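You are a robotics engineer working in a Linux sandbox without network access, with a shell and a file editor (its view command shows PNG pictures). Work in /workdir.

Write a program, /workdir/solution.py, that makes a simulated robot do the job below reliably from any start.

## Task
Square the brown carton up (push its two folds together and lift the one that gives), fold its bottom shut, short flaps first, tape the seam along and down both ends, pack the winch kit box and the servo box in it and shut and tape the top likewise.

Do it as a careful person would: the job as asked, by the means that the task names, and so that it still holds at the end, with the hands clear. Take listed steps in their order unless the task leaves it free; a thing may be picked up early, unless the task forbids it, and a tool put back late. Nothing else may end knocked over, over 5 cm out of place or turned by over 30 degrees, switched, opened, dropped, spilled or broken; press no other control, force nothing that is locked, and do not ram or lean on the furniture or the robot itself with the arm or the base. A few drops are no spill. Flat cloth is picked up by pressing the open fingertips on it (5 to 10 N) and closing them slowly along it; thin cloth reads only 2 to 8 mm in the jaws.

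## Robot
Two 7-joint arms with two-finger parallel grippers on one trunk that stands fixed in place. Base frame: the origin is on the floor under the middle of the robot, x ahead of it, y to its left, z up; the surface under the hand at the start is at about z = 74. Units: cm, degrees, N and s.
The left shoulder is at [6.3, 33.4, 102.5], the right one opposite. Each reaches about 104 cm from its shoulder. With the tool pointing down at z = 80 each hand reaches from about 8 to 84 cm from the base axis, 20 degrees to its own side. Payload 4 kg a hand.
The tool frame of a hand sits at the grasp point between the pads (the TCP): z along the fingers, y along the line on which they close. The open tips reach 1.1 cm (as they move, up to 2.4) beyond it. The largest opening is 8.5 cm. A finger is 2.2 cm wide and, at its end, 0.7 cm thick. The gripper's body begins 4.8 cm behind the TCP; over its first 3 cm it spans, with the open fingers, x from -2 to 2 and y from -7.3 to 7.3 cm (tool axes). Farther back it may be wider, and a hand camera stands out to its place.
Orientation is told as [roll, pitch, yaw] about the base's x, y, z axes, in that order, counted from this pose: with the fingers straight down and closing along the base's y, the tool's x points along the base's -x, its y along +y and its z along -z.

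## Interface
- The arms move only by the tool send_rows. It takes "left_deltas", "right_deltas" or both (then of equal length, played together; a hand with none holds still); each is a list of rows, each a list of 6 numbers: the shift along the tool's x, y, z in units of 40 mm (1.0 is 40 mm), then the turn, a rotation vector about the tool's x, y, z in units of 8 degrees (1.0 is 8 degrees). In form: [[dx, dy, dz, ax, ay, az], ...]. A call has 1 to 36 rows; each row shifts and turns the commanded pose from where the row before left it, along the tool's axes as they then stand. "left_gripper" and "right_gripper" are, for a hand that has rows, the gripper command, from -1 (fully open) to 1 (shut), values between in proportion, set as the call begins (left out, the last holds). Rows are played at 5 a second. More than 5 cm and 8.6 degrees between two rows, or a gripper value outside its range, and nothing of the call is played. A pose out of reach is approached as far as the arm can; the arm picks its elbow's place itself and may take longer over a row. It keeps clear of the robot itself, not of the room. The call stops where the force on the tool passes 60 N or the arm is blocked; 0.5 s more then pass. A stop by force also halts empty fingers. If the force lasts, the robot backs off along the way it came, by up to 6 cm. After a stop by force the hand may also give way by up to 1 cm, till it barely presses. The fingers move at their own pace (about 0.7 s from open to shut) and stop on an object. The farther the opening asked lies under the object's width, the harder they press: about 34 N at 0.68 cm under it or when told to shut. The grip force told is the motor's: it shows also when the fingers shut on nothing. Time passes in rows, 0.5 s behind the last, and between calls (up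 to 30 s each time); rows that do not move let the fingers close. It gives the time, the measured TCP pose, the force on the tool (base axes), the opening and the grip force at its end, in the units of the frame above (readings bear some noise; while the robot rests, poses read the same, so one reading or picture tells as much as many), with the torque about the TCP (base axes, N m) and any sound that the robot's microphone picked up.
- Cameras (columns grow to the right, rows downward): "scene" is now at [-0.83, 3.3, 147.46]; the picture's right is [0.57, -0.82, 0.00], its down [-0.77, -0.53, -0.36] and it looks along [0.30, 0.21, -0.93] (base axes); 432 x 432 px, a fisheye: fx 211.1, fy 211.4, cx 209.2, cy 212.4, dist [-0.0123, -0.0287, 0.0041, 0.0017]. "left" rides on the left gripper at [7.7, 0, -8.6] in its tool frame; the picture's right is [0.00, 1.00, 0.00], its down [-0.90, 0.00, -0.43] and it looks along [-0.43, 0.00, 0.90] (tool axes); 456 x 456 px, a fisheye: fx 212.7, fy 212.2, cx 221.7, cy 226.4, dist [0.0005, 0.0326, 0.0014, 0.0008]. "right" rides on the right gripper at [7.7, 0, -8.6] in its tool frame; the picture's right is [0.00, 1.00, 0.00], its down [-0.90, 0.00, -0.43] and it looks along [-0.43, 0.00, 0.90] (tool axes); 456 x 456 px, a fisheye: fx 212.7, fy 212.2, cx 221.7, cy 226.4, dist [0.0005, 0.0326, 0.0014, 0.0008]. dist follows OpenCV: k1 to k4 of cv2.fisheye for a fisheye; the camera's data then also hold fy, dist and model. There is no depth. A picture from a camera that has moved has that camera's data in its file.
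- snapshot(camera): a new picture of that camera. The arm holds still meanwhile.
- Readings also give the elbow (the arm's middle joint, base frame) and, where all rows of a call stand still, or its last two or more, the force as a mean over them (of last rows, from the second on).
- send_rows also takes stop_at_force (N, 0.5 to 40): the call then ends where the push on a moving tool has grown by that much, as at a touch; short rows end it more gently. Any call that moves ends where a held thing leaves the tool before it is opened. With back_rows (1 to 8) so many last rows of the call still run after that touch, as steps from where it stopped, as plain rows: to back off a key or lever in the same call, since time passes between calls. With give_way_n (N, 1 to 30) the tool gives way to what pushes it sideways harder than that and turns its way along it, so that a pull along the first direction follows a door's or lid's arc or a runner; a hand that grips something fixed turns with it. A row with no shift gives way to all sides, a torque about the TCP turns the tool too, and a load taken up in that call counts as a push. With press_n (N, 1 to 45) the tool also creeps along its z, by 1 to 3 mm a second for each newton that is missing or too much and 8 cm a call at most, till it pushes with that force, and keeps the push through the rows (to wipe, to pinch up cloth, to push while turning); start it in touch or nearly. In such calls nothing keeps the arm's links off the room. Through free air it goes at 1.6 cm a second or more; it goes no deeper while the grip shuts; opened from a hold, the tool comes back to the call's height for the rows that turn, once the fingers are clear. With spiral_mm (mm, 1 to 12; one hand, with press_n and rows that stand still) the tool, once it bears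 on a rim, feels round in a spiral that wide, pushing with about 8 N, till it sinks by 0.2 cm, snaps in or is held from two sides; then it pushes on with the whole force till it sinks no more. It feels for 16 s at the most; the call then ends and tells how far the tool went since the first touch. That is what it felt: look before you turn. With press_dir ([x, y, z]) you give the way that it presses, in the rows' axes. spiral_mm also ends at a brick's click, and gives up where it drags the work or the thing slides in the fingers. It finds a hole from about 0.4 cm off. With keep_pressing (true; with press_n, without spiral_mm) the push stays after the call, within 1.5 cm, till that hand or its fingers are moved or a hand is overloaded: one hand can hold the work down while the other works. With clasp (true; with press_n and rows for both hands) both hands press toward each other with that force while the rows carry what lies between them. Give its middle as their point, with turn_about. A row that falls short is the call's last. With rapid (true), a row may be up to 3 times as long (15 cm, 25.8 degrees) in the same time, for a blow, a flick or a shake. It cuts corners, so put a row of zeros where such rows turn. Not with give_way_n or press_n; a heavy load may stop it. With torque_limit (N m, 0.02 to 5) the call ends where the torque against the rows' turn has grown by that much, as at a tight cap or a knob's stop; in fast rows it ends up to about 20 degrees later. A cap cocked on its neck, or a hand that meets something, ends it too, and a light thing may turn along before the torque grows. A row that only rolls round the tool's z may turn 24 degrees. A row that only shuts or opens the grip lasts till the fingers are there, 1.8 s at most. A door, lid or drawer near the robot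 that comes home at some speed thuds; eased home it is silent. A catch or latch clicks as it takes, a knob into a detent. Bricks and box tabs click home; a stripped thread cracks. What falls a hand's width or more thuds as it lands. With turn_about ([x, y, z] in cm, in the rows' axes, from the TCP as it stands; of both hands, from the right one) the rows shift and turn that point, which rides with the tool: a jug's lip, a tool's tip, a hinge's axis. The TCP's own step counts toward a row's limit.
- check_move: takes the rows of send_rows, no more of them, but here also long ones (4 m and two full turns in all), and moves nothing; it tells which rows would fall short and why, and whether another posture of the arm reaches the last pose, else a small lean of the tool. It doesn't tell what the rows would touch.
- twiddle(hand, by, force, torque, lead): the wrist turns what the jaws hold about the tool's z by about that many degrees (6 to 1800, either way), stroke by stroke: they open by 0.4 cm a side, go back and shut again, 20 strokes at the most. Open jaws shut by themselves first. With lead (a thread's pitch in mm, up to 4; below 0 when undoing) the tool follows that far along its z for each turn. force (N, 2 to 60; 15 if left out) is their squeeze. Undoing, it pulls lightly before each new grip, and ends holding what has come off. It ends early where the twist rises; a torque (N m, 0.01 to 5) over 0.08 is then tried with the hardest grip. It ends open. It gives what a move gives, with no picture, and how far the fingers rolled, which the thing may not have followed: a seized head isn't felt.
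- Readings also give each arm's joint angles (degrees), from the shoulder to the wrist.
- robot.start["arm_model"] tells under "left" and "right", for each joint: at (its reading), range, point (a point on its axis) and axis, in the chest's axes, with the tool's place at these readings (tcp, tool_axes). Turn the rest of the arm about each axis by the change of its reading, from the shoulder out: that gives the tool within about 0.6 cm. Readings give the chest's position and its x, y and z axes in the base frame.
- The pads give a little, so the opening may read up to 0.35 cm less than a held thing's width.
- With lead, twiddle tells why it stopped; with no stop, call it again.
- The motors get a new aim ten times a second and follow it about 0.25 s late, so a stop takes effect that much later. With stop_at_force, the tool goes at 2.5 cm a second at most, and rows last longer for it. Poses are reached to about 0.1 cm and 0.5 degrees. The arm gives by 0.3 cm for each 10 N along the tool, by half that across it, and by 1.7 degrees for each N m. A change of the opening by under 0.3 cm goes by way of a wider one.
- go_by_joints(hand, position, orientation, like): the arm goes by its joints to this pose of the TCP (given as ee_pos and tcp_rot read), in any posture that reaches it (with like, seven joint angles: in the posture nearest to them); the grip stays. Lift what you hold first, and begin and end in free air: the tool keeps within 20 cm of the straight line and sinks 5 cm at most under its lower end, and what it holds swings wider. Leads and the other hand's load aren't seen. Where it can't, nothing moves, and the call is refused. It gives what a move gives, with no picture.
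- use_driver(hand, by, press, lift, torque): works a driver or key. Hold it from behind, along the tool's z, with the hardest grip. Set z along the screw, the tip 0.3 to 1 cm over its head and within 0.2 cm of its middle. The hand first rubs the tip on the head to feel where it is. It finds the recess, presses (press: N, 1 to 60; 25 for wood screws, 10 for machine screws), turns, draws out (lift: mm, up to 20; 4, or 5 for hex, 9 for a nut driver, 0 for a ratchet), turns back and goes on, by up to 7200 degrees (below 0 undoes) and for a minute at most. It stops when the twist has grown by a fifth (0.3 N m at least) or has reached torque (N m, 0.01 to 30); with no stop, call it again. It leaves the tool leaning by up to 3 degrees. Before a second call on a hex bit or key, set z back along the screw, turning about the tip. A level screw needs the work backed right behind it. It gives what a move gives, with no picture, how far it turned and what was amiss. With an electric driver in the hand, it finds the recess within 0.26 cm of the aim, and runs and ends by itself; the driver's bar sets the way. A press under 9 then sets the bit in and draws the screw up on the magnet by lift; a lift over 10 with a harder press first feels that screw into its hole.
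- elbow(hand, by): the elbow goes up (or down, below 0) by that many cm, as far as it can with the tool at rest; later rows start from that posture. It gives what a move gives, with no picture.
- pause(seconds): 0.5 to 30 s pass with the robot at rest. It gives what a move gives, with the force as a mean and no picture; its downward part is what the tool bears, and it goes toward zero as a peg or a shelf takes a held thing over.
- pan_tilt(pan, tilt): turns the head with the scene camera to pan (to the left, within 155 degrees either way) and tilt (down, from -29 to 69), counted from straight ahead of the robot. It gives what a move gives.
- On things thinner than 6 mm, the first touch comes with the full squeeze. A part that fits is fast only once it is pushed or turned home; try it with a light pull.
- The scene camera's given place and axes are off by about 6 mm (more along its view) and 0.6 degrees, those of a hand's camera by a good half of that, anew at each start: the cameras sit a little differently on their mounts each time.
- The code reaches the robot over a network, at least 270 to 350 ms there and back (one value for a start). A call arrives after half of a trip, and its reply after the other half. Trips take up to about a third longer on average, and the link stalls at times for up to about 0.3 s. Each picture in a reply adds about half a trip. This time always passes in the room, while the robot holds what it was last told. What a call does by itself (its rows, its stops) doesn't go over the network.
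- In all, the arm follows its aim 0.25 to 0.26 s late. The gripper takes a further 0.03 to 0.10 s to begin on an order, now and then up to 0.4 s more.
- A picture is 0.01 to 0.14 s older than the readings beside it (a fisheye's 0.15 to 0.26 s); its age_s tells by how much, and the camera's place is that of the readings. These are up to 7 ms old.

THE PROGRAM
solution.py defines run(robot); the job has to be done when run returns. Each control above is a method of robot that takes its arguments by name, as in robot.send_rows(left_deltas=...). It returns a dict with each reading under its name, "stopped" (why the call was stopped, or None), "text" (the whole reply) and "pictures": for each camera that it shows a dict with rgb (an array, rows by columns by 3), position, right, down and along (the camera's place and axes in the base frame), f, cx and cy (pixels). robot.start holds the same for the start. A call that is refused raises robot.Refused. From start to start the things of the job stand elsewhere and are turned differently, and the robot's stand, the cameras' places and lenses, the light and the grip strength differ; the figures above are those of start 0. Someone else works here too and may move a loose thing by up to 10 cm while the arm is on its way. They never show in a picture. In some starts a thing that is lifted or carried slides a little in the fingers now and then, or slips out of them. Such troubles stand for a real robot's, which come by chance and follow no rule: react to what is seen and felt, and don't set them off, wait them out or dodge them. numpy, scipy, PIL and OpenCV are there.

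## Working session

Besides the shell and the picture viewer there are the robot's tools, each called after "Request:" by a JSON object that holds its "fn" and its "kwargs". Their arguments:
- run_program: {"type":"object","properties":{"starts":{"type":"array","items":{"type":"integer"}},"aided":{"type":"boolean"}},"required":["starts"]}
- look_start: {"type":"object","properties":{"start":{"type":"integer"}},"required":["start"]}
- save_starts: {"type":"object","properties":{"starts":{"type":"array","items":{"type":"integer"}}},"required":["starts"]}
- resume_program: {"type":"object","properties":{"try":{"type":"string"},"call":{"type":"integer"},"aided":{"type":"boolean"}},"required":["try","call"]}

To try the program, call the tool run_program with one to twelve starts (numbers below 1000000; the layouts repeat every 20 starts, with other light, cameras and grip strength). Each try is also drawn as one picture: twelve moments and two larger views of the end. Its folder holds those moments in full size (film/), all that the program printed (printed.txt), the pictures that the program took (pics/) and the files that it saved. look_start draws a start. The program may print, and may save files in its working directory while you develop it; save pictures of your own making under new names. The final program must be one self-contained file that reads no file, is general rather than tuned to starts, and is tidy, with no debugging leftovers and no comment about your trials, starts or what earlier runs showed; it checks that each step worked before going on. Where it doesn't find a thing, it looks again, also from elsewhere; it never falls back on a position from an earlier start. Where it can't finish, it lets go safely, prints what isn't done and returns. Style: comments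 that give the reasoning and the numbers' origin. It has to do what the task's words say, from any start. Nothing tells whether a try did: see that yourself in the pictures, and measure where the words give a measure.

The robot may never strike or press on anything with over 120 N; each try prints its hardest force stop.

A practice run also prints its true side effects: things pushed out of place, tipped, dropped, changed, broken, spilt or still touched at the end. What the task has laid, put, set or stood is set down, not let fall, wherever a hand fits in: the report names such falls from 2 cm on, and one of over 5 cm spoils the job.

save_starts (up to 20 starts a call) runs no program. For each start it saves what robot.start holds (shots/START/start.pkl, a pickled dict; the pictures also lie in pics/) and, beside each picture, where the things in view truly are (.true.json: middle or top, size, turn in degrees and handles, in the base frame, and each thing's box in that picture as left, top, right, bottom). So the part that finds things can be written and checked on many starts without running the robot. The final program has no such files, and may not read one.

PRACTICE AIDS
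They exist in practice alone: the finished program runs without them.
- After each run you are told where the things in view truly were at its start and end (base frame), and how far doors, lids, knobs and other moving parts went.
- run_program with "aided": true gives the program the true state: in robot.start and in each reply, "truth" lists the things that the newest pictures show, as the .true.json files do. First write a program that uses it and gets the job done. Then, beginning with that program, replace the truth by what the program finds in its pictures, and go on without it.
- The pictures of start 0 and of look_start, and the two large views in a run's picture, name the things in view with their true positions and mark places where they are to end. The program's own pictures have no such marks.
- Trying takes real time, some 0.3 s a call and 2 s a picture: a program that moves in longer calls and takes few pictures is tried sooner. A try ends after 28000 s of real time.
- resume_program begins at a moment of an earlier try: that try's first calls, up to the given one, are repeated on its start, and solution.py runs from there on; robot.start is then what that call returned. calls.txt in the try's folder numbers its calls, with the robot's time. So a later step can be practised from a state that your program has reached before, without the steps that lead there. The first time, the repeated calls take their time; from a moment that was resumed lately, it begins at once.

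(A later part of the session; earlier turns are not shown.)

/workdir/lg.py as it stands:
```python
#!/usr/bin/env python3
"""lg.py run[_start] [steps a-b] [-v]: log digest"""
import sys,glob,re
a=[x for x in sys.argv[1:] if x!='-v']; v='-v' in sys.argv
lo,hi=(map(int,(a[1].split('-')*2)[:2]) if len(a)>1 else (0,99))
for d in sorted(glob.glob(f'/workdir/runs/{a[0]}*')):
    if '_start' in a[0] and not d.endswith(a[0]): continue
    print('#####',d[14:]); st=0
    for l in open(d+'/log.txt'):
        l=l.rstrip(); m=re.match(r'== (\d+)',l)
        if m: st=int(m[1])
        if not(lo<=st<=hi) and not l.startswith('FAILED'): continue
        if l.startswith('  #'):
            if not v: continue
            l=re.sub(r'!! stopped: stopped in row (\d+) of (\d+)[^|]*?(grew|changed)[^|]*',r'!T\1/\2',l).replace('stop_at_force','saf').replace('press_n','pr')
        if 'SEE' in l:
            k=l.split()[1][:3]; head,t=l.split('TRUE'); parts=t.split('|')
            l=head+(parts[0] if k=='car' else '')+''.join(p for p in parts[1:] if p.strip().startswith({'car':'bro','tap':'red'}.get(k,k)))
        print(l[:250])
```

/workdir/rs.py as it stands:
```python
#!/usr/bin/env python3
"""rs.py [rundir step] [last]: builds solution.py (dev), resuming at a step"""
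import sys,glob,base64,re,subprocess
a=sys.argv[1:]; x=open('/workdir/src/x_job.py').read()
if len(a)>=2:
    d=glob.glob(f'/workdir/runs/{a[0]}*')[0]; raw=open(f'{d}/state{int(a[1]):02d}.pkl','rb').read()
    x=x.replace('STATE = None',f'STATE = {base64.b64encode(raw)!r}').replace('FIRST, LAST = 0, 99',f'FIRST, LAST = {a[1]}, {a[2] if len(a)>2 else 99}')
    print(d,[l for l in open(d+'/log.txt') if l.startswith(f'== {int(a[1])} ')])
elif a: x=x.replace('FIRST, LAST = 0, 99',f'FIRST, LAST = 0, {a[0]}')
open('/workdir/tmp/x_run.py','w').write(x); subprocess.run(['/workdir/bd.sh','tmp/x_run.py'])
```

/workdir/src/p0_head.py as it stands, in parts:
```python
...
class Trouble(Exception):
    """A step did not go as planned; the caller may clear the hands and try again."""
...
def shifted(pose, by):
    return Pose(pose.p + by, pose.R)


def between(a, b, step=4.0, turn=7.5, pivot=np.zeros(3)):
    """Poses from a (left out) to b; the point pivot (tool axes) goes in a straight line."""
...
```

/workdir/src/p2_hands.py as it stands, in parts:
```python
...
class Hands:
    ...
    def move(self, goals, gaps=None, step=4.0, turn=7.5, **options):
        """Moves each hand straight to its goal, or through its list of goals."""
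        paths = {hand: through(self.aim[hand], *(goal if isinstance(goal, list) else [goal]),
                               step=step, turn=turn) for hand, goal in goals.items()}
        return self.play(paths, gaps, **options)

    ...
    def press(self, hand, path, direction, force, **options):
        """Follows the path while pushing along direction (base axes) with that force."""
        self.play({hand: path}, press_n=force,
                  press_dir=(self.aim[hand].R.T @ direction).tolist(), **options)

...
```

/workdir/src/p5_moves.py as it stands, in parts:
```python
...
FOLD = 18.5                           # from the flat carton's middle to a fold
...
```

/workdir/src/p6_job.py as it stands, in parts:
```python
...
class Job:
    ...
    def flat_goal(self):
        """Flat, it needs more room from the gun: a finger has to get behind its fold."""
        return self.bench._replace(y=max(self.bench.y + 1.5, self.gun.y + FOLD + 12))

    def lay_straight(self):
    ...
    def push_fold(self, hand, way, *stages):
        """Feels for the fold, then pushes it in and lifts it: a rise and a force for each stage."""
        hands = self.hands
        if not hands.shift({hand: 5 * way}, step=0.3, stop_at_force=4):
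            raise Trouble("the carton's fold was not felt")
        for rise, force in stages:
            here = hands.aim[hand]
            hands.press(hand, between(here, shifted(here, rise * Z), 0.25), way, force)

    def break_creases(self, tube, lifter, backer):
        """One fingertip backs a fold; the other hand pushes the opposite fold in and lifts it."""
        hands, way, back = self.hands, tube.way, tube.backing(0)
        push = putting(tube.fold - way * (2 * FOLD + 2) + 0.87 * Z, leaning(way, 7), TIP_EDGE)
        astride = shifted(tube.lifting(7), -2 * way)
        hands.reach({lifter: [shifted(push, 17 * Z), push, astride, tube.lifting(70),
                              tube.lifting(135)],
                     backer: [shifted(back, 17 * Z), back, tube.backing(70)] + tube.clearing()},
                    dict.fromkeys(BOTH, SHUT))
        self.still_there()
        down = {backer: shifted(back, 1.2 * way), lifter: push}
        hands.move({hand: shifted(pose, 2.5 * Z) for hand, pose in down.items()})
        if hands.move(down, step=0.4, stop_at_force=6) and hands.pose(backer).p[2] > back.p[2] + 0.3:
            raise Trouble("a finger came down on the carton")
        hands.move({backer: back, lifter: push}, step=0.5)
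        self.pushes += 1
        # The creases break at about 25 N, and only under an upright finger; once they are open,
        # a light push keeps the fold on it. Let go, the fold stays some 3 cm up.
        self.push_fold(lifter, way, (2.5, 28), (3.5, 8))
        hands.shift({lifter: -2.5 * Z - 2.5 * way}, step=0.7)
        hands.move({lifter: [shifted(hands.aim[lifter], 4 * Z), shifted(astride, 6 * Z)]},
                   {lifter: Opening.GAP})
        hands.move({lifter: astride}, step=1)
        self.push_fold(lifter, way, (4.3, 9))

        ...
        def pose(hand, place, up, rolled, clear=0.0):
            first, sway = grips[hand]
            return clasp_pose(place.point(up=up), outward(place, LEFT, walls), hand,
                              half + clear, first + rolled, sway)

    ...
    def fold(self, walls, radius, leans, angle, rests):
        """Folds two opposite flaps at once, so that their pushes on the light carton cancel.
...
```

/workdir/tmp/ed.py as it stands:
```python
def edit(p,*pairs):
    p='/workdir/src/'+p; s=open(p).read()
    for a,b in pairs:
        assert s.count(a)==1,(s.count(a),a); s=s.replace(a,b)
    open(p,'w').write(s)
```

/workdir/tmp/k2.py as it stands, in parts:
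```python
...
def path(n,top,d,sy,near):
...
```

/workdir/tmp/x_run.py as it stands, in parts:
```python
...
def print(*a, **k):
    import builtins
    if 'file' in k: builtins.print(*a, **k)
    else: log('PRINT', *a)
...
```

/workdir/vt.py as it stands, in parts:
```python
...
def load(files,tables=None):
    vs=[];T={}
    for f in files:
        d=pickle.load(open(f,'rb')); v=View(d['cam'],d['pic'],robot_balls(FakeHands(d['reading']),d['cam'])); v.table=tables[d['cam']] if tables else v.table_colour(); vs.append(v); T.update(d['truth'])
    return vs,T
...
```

View /workdir/tmp/a.png

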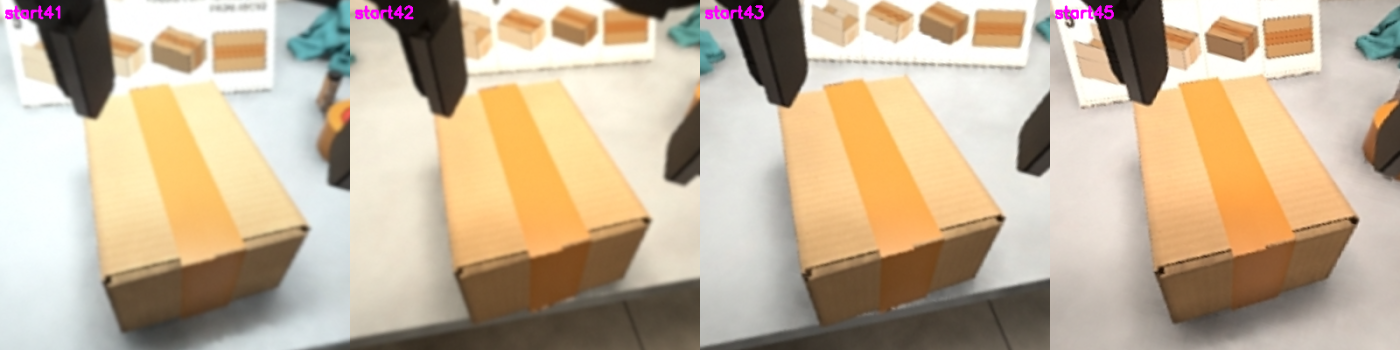

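```bash
cd /workdir && ./lg.py 071_start45 0-1 -v | sed 's/q\[[^]]*\]//g' | cut -c1-210; grep -h "tape gun \[" runs/071_start41/log.txt | sed 's/TRUE.*| red/red/' | cut -c1-100
```

```text
##### 071_start45
== 0 find the things call 0 t=0
  #1 2s pan_
  #2 14s go_b0  R[40.0,-48.0,106.0] F[-0.4,0.8,0.1] g8.52 
  #3 17s send13  L[40.1,26.0,106.0] F[0.8,-0.5,0.0] g8.52  R[40.0,-48.0,106.0] F[-0.2,0.2,0.4] g8.52 
  #4 look | bro [44.7, 0.0, 74.2] y-77 t0
  SEE#6 carton [0] 46.88,-7.61,104.3 f0.92 s0.92 t0.3    bro [44.7, 0.0, 74.2] y-77 t0 
  SEE#6 carton [0] 46.74,-7.57,104.1 f0.93 t0.1    bro [44.7, 0.0, 74.2] y-77 t0 
  SEE#6 tape gun [0] 43.55,-35.20,14.4 f0.78 s0.78 t0.7   red [43.3, -35.1, 76.9] y14 t0 
  SEE#6 winch kit box [0] 34.63,19.56,39.1 f0.37 s0.37 t0.9   win [33.9, 19.9, 76.2] y39 t0 
  SEE#6 servo box [0] 48.75,32.52,217.4 f0.61 s0.61 t0.7   ser [47.8, 33.0, 75.8] y-143 t0
== 1 square the carton up call 6 t=17
  #7 look | bro [44.7, 0.0, 74.2] y-77 t0
  #9 26s send7  L[40.8,24.6,92.2] F[-0.3,0.1,-0.1] g7.92 
  #10 look backW=178 | bro [44.7, 0.0, 74.2] y-77 t0
  SEE#11 winch kit box [0] 33.98,19.82,39.9 f0.63 t0.1   win [33.9, 19.9, 76.2] y39 t0 
  #12 29s send5  L[33.9,19.8,82.2] F[0.1,-0.1,-0.4] g7.92 
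  #13 32s send9 saf=5 L[34.0,19.9,78.0] F[-0.9,-0.4,-0.2] g7.92 
  #14 look backW=178 | bro [44.7, 0.0, 74.2] y-77 t0
  SEE#15 winch kit box [0] 33.99,19.92,39.4 f0.46 t0.2   win [33.9, 19.9, 76.2] y39 t0 
  #16 35s send1  L[34.0,19.9,78.1] F[1.3,0.3,-0.7] g5.5 
  #17 38s send8  L[33.5,26.8,84.1] F[-0.4,0.5,-2.0] g5.5 
  #18 39s send2 saf=5 L[33.5,26.8,83.1] F[0.3,-0.9,-1.8] g5.5 
  #19 43s send14 saf=8 L[33.5,26.7,79.0] F[0.6,0.2,-2.5] g5.5 
  #20 45s send14 saf=3 L[33.5,26.8,78.1] F[-0.2,0.4,-1.7] g5.5  !! stopped in row 9 (left hand): the force on the tool changed by as much as was asked; the commanded pose now lies on the row's line, as far alon
  #21 47s send1  L[33.5,26.8,78.1] F[0.1,0.4,0.2] g7.52 
  #22 48s send5  L[33.5,26.7,91.1] F[-0.7,-0.6,0.3] g7.52 
  #23 51s send9  L[44.7,12.8,108.0] F[-0.2,-0.4,0.6] g7.52 
  #24 57s go_b0  L[43.8,4.1,94.4] F[0.2,0.3,-0.6] g7.52 
  #25 60s send9  L[43.8,4.1,94.4] F[-0.6,0.6,-0.4] g0.0  R[49.6,-19.0,94.3] F[-0.2,0.2,0.8] g0.03 
  #26 look backW=178 | bro [44.7, 0.0, 74.2] y-77 t0
  SEE#28 carton [0] 46.54,-7.38,103.6 f0.95 t0.2   backW=178 
  #29 64s send4  L[43.5,4.4,79.6] F[0.2,0.2,-0.3] g0.0  R[49.5,-19.3,79.5] F[-0.4,-0.4,-0.1] g0.03 
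  #30 67s send10 saf=3 L[43.8,4.4,77.5] F[0.8,0.3,-0.3] g0.0  R[49.4,-19.2,77.6] F[0.1,0.6,1.0] g0.03  !! stopped in row 9 (right hand): the force on the tool changed by as much as was asked; the c
  #31 68s send4 pr=11 L[43.9,4.4,77.4] F[-3.0,2.9,10.8] g0.0  R[49.4,-19.2,77.6] F[-2.3,-0.5,10.5] g0.03 
  #32 75s send29 pr=11 L[44.8,6.8,77.3] F[1.1,-3.1,11.2] g0.0  R[44.9,-16.9,77.6] F[4.8,-3.1,10.7] g0.03 
  #33 78s send6  L[44.8,7.1,91.3] F[-0.4,-0.3,0.4] g0.0  R[44.8,-16.7,91.2] F[-0.9,0.2,-0.7] g0.03 
  #34 look backW=178
  SEE#36 carton [0] 45.06,-5.21,92.0 f0.94 t0.2   backW=178 
  #37 83s go_b0  L[44.4,14.6,93.4] F[0.1,0.3,-0.2] g0.0 
  #38 85s send3  L[44.4,14.6,93.4] F[0.0,0.2,-0.2] g0.0  R[45.7,-27.3,94.3] F[-0.1,1.0,-0.8] g0.03 
  #39 look backW=178
  SEE#41 carton [0] 45.20,-5.15,92.4 f0.91 t0.1   backW=178  bro [44.7, 2.3, 74.2] y-88 t0 
  #42 89s send4  L[44.2,15.8,78.9] F[0.0,0.4,0.0] g0.0  R[45.8,-26.8,79.6] F[0.1,-0.2,-0.3] g0.03 
  #43 91s send7 saf=6 L[44.4,15.8,77.2] F[-0.3,0.1,-0.4] g0.0  R[45.9,-27.0,78.0] F[0.2,-0.9,0.2] g0.03  !! stopped in row 7 (right hand): the force on the tool changed by as much as was asked; th
PRINT Trouble: a finger came down on the carton.
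  #44 94s send10  L[44.4,16.1,104.9] F[-0.6,-0.2,0.7] g0.0 
  #45 97s send10  R[46.0,-27.5,105.2] F[-0.1,0.6,0.0] g0.03 
  #46 99s pan_
  #47 101s send5  L[37.6,12.9,108.1] F[0.3,0.5,0.4] g0.0  R[37.4,-35.3,107.9] F[-0.4,0.3,-0.4] g0.03 
  #48 look backW=178 | bro [44.7, 2.3, 74.2] y-88 t0
  SEE#50 carton [0] 45.12,-5.25,91.9 f0.93 t0.2   backW=178  bro [44.7, 2.3, 74.2] y-88 t0 
  #51 105s send5  L[44.5,14.6,93.6] F[0.7,-0.2,-0.8] g0.0  R[46.0,-27.1,94.1] F[0.9,0.0,0.0] g0.03 
  #52 look backW=178 | bro [44.7, 2.3, 74.2] y-88 t0
  SEE#54 carton [0] 45.04,-5.20,92.3 f0.92 t0.2   backW=178  bro [44.7, 2.3, 74.2] y-88 t0 
  #55 108s send4  L[44.4,15.8,78.8] F[0.3,1.6,0.0] g0.0  R[45.8,-27.2,79.5] F[0.1,-1.1,-0.4] g0.03 
  #56 110s send7 saf=6 L[44.3,15.7,76.5] F[0.2,1.2,2.9] g0.0  R[45.9,-27.2,77.1] F[-0.1,0.1,-0.2] g0.03 
  #57 112s send3  L[44.3,14.5,76.5] F[-0.2,-0.6,-0.2] g0.0  R[45.8,-27.1,77.2] F[-0.2,-0.4,0.5] g0.03 
  #58 115s send17 saf=4 R[45.7,-25.0,77.1] F[0.1,-0.4,0.0] g0.03  !! stopped in row 10 (right hand): the force on the tool changed by as much as was asked; the commanded pose now lies on the row's line, as far 
  #59 118s send10 pr=28 R[45.7,-23.2,79.7] F[0.8,-24.7,3.3] g0.03 
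  #60 121s send14 pr=8 R[45.7,-23.5,83.2] F[0.2,-6.3,0.2] g0.03 
  #61 123s send6  R[45.8,-25.6,80.6] F[0.4,0.7,-0.6] g0.03 
  #62 127s send14  R[45.7,-24.3,83.6] F[0.4,0.4,0.0] g4.58 
  #63 129s send6  R[45.9,-23.9,78.7] F[-4.7,3.9,22.9] g4.4 
  #64 130s send17 saf=4 R[45.9,-23.7,78.8] F[0.7,0.7,4.0] g4.46  !! stopped in row 3 (right hand): the force on the tool changed by as much as was asked; the commanded pose now lies on the row's line, as far al
  #65 135s send18 pr=9 R[45.7,-17.0,83.0] F[-1.1,-0.3,0.1] g4.57 
  #66 145s send36 saf=25 L[44.7,7.5,76.6] F[0.2,1.4,-0.8] g0.0  R[45.3,-12.3,89.7] F[0.3,-0.4,0.0] g4.57 
  #67 146s send1 saf=25 L[44.7,7.5,76.6] F[-0.6,0.4,-0.1] g0.0  R[45.3,-11.8,89.4] F[0.2,0.0,-0.1] g4.57 
  #68 148s send8  L[44.6,11.6,78.1] F[-0.8,-0.3,0.4] g0.0  R[45.3,-10.2,88.4] F[0.5,-0.2,-0.2] g4.57 
  #69 150s send4  L[44.2,20.3,90.2] F[-0.2,-0.6,0.5] g0.0 
  #70 154s send17 saf=12 R[45.2,-7.1,85.0] F[0.7,0.9,-0.1] g4.57 
  #71 160s send23  R[45.4,-15.4,91.2] F[0.2,1.2,0.2] g4.57 
  #72 161s send5  L[44.1,22.3,100.0] F[0.4,0.4,0.5] g0.0  R[45.4,-17.5,100.1] F[-0.2,-1.1,-0.8] g4.57 
  #73 165s send13  L[37.6,12.6,108.1] F[0.5,0.5,0.1] g0.0  R[37.8,-35.2,107.8] F[0.8,-0.8,0.3] g4.57 
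  #74 look backW=177 leftW=3 rightW=3 | bro [45.3, -5.8, 74.2] y-87 t0
  SEE#76 carton [0] 45.93,-13.51,92.8 f0.93 f0.73 f0.52 f0.39 f0.29 f0.30 t1.3   backW=177 leftW=3  bro [45.3, -5.8, 74.2] y-87 t0 
PRINT Trouble: the carton sprang back to 0 degrees.
  #77 169s send3  L[37.6,15.2,111.4] F[-0.8,-0.4,-0.7] g0.0 
  #78 170s send3  R[37.6,-37.8,110.9] F[0.2,0.4,0.2] g4.57 
  #79 172s pan_
  #80 175s send4  L[50.5,13.1,107.9] F[0.2,-0.2,-0.5] g0.0  R[50.4,-35.2,108.2] F[0.1,0.1,0.3] g4.57 
  #81 look backW=177 leftW=3 | bro [45.3, -5.8, 74.2] y-87 t0
  SEE#83 carton [0] 45.87,-13.60,92.7 f0.92 f0.71 f0.51 f0.37 f0.31 f0.33 t1.8   backW=177 leftW=3  bro [45.3, -5.8, 74.2] y-87 t0 
  #84 184s go_b0  L[45.3,-1.6,94.4] F[-0.3,0.0,-0.5] g0.0 
  #85 186s send6  L[45.3,-1.5,94.3] F[-0.1,0.3,-0.7] g0.0  R[46.6,-25.6,94.4] F[0.3,0.5,-0.4] g0.0 
  #86 look backW=177 leftW=3 | bro [45.3, -5.8, 74.2] y-87 t0
  SEE#88 carton [0] 45.80,-13.29,92.6 f0.94 f0.65 f0.46 f0.46 f0.50 f0.54 t1.6   backW=177 leftW=3 
  #89 191s send4  L[45.3,-1.3,79.2] F[-0.4,0.1,-0.3] g0.0  R[46.4,-25.2,79.2] F[0.1,-1.1,-0.5] g0.0 
  #90 194s send8 saf=3 L[45.3,-1.4,77.8] F[-0.1,0.1,0.5] g0.0  R[46.3,-25.4,77.4] F[0.4,-0.8,0.1] g0.0  !! stopped in row 8 (left hand): the force on the tool changed by as much as was asked; the c
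  #91 195s send4 pr=11 L[45.3,-1.4,77.4] F[-2.7,1.1,8.3] g0.0  R[46.3,-25.3,77.6] F[-6.1,-1.2,13.4] g0.0 
  #92 202s send29 pr=11 L[44.8,6.8,77.3] F[0.7,-5.6,10.9] g0.0  R[44.8,-16.9,77.6] F[0.2,-4.3,11.7] g0.0 
  #93 205s send6  L[44.7,7.0,91.3] F[0.0,0.5,0.3] g0.0  R[44.6,-16.6,91.6] F[0.3,-0.5,0.0] g0.0 
  #94 look backW=178
  SEE#96 carton [0] 44.83,-5.54,90.8 f0.94 f0.60 f0.54 f0.50 f0.55 f0.56 t1.1   backW=178 
  #97 211s go_b0  L[44.6,14.2,93.4] F[0.9,-0.7,-0.1] g0.0 
  #98 213s send3  L[44.5,14.3,93.4] F[0.0,-0.1,0.1] g0.0  R[45.1,-27.1,94.0] F[-0.2,-0.8,-0.3] g0.0 
  #99 look backW=178
  SEE#101 carton [0] 44.77,-5.50,91.2 f0.91 f0.66 f0.51 f0.54 f0.56 f0.59 t1.2   backW=178  bro [44.6, 2.1, 74.2] y-89 t0 
  #102 218s send4  L[44.3,15.6,78.8] F[0.3,1.6,0.3] g0.0  R[45.2,-27.6,79.7] F[-1.0,-0.2,-0.5] g0.0 
  #103 221s send7 saf=6 L[44.7,15.4,76.6] F[0.1,-0.6,0.3] g0.0  R[45.0,-27.7,77.1] F[-1.6,-0.2,0.3] g0.0 
  #104 222s send3  L[44.6,14.3,76.5] F[1.2,1.7,1.7] g0.0  R[45.2,-27.4,77.2] F[-0.1,0.2,-0.5] g0.0 
  #105 225s send17 saf=4 R[45.1,-25.3,77.1] F[-0.4,-0.4,-0.6] g0.0  !! stopped in row 10 (right hand): the force on the tool changed by as much as was asked; the commanded pose now lies on the row's line, as fa
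  #106 228s send10 pr=28 R[45.2,-23.6,79.7] F[1.9,-24.0,3.4] g0.0 
  #107 231s send14 pr=8 R[45.2,-23.8,83.0] F[0.0,-6.2,0.8] g0.0 
  #108 233s send6  R[45.2,-26.0,80.5] F[-0.1,1.0,0.2] g0.0 
  #109 237s send14  R[45.0,-24.5,83.6] F[-0.1,0.7,0.1] g4.5 
  #110 239s send6  R[45.1,-24.5,77.7] F[0.0,0.3,-0.3] g4.5 
  #111 242s send17 saf=4 R[45.1,-22.6,77.8] F[-1.3,-0.7,-0.4] g4.5  !! stopped in row 9 (right hand): the force on the tool changed by as much as was asked; the commanded pose now lies on the row's line, as far
  #112 246s send18 pr=9 R[45.1,-21.4,82.0] F[-0.1,-5.6,0.4] g4.59 
  #113 255s send36 saf=25 L[44.8,7.1,76.7] F[-0.1,4.7,-1.3] g0.0  R[44.9,-12.0,89.7] F[-0.1,-2.6,3.1] g4.67 
  #114 257s send8  L[44.6,10.8,78.2] F[0.4,-0.1,0.0] g0.0  R[44.9,-10.1,88.6] F[-0.3,0.5,2.4] g4.58 
  #115 259s send4  L[44.4,20.1,90.3] F[1.0,-0.8,-0.3] g0.0 
  #116 262s send17 saf=12 R[44.9,-8.1,86.2] F[0.5,0.8,1.5] g4.5  !! stopped in row 15 (right hand): the force on the tool changed by as much as was asked; the commanded pose now lies on the row's line, as far a
  #117 268s send23  R[45.0,-15.7,91.1] F[0.0,-0.2,-0.2] g4.45 
  #118 270s send5  L[44.3,22.2,100.0] F[0.0,-0.1,-0.7] g0.0  R[45.0,-17.9,100.2] F[0.2,0.2,0.0] g4.45 
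  #119 273s send13  L[50.7,12.7,108.0] F[0.2,0.3,-0.3] g0.0  R[50.4,-34.9,107.9] F[0.1,0.4,-0.6] g4.45 
  #120 look backW=96 leftW=84 rightW=84 | bro [44.7, -6.7, 74.2] y-89 t0
  SEE#122 carton [90] 44.65,-7.23,92.5 f0.57 f0.50 f0.74 f0.85 f0.89 f0.90 t1.3   backW=96 leftW=84 rightW=84 
  SEE#7 tape gun [0] 49.10,-43.27,23.3 f0.78 s0.78 t1.3  red [48.9, -43.5, 76.9] y23 t0 | win [38.6,
  SEE#107 tape gun [0] 48.92,-43.38,22.9 f0.80 t0.1  red [48.9, -43.5, 76.9] y23 t0 | win [38.6, 22.
  SEE#110 tape gun [0] 48.83,-43.44,22.9 f0.83 t0.2  red [48.9, -43.5, 76.9] y23 t0 | win [38.6, 22.
  SEE#304 tape gun [0] 48.94,-43.32,23.1 f0.83 t0.1  red [48.8, -43.5, 76.9] y23 t0 | ser [45.3, -13
  SEE#307 tape gun [0] 48.74,-43.46,23.5 f0.82 t0.2  red [48.8, -43.5, 76.9] y23 t0 | ser [45.3, -13
```

```bash
cd /workdir && python3 - <<'E'
import pickle,glob
for f in sorted(glob.glob('runs/071_start45/v*_s0[0-6]_*.pkl')):
    t=pickle.load(open(f,'rb'))['truth'].get('red tape gun')
    if t and 'right' in f: print(f[17:24],t['centre'],t['yaw'],end=' ; ')
E
d=runs/071_start45; ./zoomv.py tmp/a.png 22 400 3 45,-26,76 $d/v041_s01_right.pkl $d/v054_s01_right.pkl $d/v076_s01_right.pkl; cat > tmp/gaps.py <<'E'
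import glob,json,numpy as np
for s in range(20):
    T={}
    for f in glob.glob(f'/workdir/shots/{s}/**/*.true.json',recursive=True):
        j=json.load(open(f)); j=j['things'] if isinstance(j,dict) else j
        T.update({t['name']:t for t in j})
    g=T.get('red tape gun'); print(s, g and (g['centre'][:2],g['yaw']), end=' | ')
E
python3 tmp/gaps.py
```

```text
v006_s0 [43.3, -35.1, 76.9] 14.0 ; v028_s0 [43.3, -35.1, 76.9] 14.0 ; v036_s0 [43.3, -35.1, 76.9] 14.0 ; v041_s0 [43.3, -35.1, 76.9] 14.0 ; v050_s0 [43.3, -35.9, 76.9] 12.0 ; v054_s0 [43.3, -35.9, 76.9] 12.0 ; v076_s0 [43.4, -38.2, 76.9] 3.0 ; v083_s0 [43.4, -38.2, 76.9] 3.0 ; v088_s0 [43.4, -38.2, 76.9] 3.0 ; v096_s0 [43.4, -38.2, 76.9] 3.0 ; v101_s0 [43.4, -38.2, 76.9] 3.0 ; v122_s0 [43.4, -38.2, 76.9] 3.0 ; v127_s0 [43.4, -38.2, 76.9] 3.0 ; v139_s0 [43.4, -38.2, 76.9] 3.0 ; v143_s0 [43.4, -38.2, 76.9] 3.0 ; v152_s0 [43.4, -38.2, 76.9] 3.0 ; v156_s0 [43.4, -38.2, 76.9] 3.0 ; v166_s0 [43.4, -38.2, 76.9] 3.0 ; v170_s0 [43.4, -38.2, 76.9] 3.0 ; v178_s0 [43.4, -38.2, 76.9] 3.0 ; v181_s0 [43.4, -38.2, 76.9] 3.0 ; v184_s0 [43.4, -38.2, 76.9] 3.0 ; v187_s0 [43.4, -38.2, 76.9] 3.0 ; v191_s0 [43.3, -38.0, 76.9] 2.0 ; v202_s0 [64.0, -9.9, 115.5] 3.0 ; v246_s0 [43.5, -38.2, 76.9] 3.0 ; 0 ([54.3, -36.1], -14.0) | 1 None | 2 ([53.1, -48.4], 10.0) | 3 ([54.0, -55.6], 20.0) | 4 ([40.5, -51.5], 0.0) | 5 ([43.3, -35.1], 14.0) | 6 ([47.4, -53.1], 0.0) | 7 ([48.9, -51.4], 5.0) | 8 ([45.5, -45.9], 18.0) | 9 ([44.6, -47.5], 24.0) | 10 ([43.5, -43.2], -4.0) | 11 ([50.5, -46.4], 0.0) | 12 ([48.0, -48.9], 14.0) | 13 None | 14 ([46.9, -45.5], 10.0) | 15 ([45.6, -65.6], 5.0) | 16 ([47.3, -55.2], -1.0) | 17 ([53.7, -43.4], 4.0) | 18 ([42.9, -56.1], 13.0) | 19 ([57.4, -50.5], -1.0) | 
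```

View /workdir/tmp/a.png

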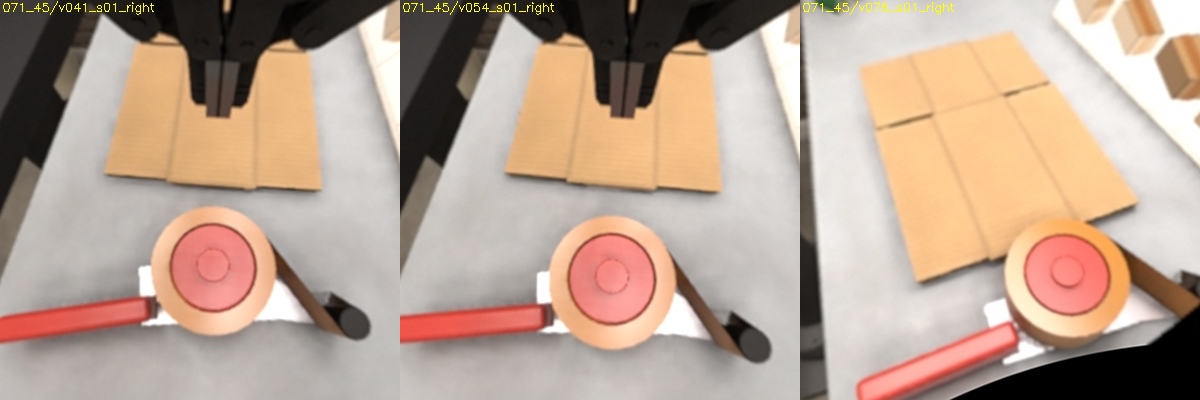

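```bash
cd /workdir && cat > /tmp/e.py <<'E'
import sys; sys.path.insert(0,'tmp')
from ed import edit
edit('p6_job.py',
('''        """Flat, it needs more room from the gun: a finger has to get behind its fold."""
        return self.bench._replace(y=max(self.bench.y + 1.5, self.gun.y + FOLD + 12))
''','''        """Flat, it needs more room: the gun's roll stands 7 cm out from the gun's middle, and
        the half-open hand takes 8 cm between that and the fold."""
        return self.bench._replace(y=max(self.bench.y + 1.5, self.gun.y + FOLD + 16.5))
'''),
('''            hands.press(hand, between(here, shifted(here, rise * Z), 0.25), way, force)
''','''            hands.press(hand, between(here, shifted(here, rise * Z), 0.25), way, force)
            # On its arc the fold comes in by 2 cm at most.
            if (hands.pose(hand).p - here.p) @ way > 4:
                raise Trouble("the fold slipped off the finger")
'''),
('''        hands.move({lifter: astride}, step=1)
''','''        if hands.move({lifter: astride}, step=0.5, stop_at_force=12):
            raise Trouble("the fingers did not get astride the fold")
'''))
E
python3 /tmp/e.py; ./rs.py; for s in 40 47 50 58; do ./lg.py 070_start$s 1-1 -v | grep -E "pr=(28|8|9) |saf=4" | sed 's/q\[[^]]*\]//g' | cut -c1-70; done
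```

```text
checked
  #28 66s send17 saf=4 R[45.2,-25.3,77.1] F[0.8,-1.1,-0.1] g0.0  !! st
  #29 69s send10 pr=28 R[45.3,-23.4,79.7] F[-1.2,-24.2,4.1] g0.0 
  #30 73s send14 pr=8 R[45.2,-23.7,83.1] F[0.4,-7.7,0.5] g0.0 
  #34 84s send17 saf=4 R[45.2,-22.4,77.7] F[0.2,0.0,-0.3] g4.48  !! st
  #35 88s send18 pr=9 R[45.3,-21.4,82.1] F[0.6,-7.2,0.3] g4.61 
  #47 111s send17 saf=4 R[43.6,-32.5,77.1] F[-0.7,0.5,-1.2] g0.0  !! s
  #48 114s send10 pr=28 R[43.6,-30.6,79.8] F[-1.5,-24.6,3.8] g0.0 
  #49 118s send14 pr=8 R[43.6,-31.0,83.1] F[-0.5,-6.5,0.5] g0.0 
  #53 128s send17 saf=4 R[43.6,-29.8,77.7] F[-0.4,-0.5,0.3] g4.53  !! 
  #54 133s send18 pr=9 R[43.6,-28.6,82.0] F[-0.3,-6.8,-0.2] g4.62 
  #29 76s send17 saf=4 R[41.2,-31.9,77.2] F[0.0,-1.1,0.3] g0.0  !! sto
  #30 79s send10 pr=28 R[41.3,-30.2,79.9] F[0.6,-24.8,4.1] g0.0 
  #31 83s send14 pr=8 R[41.3,-30.4,83.2] F[-0.5,-7.3,0.5] g0.0 
  #35 93s send17 saf=4 R[41.2,-29.1,77.7] F[0.3,-0.7,0.6] g4.48  !! st
  #36 98s send18 pr=9 R[41.2,-28.1,82.1] F[-0.3,-7.3,0.7] g4.53 
  #45 106s send17 saf=4 R[40.5,-32.8,77.2] F[-0.1,-0.4,1.1] g0.01  !! 
  #46 109s send10 pr=28 R[40.5,-31.1,79.9] F[-1.0,-23.9,3.1] g0.01 
  #47 112s send14 pr=8 R[40.6,-31.4,83.2] F[-0.6,-6.0,0.8] g0.01 
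  #51 124s send17 saf=4 R[40.4,-30.0,77.6] F[0.0,-1.5,-0.4] g4.5  !! s
  #52 128s send18 pr=9 R[40.4,-29.0,82.0] F[-0.6,-7.0,-0.1] g4.61 
```

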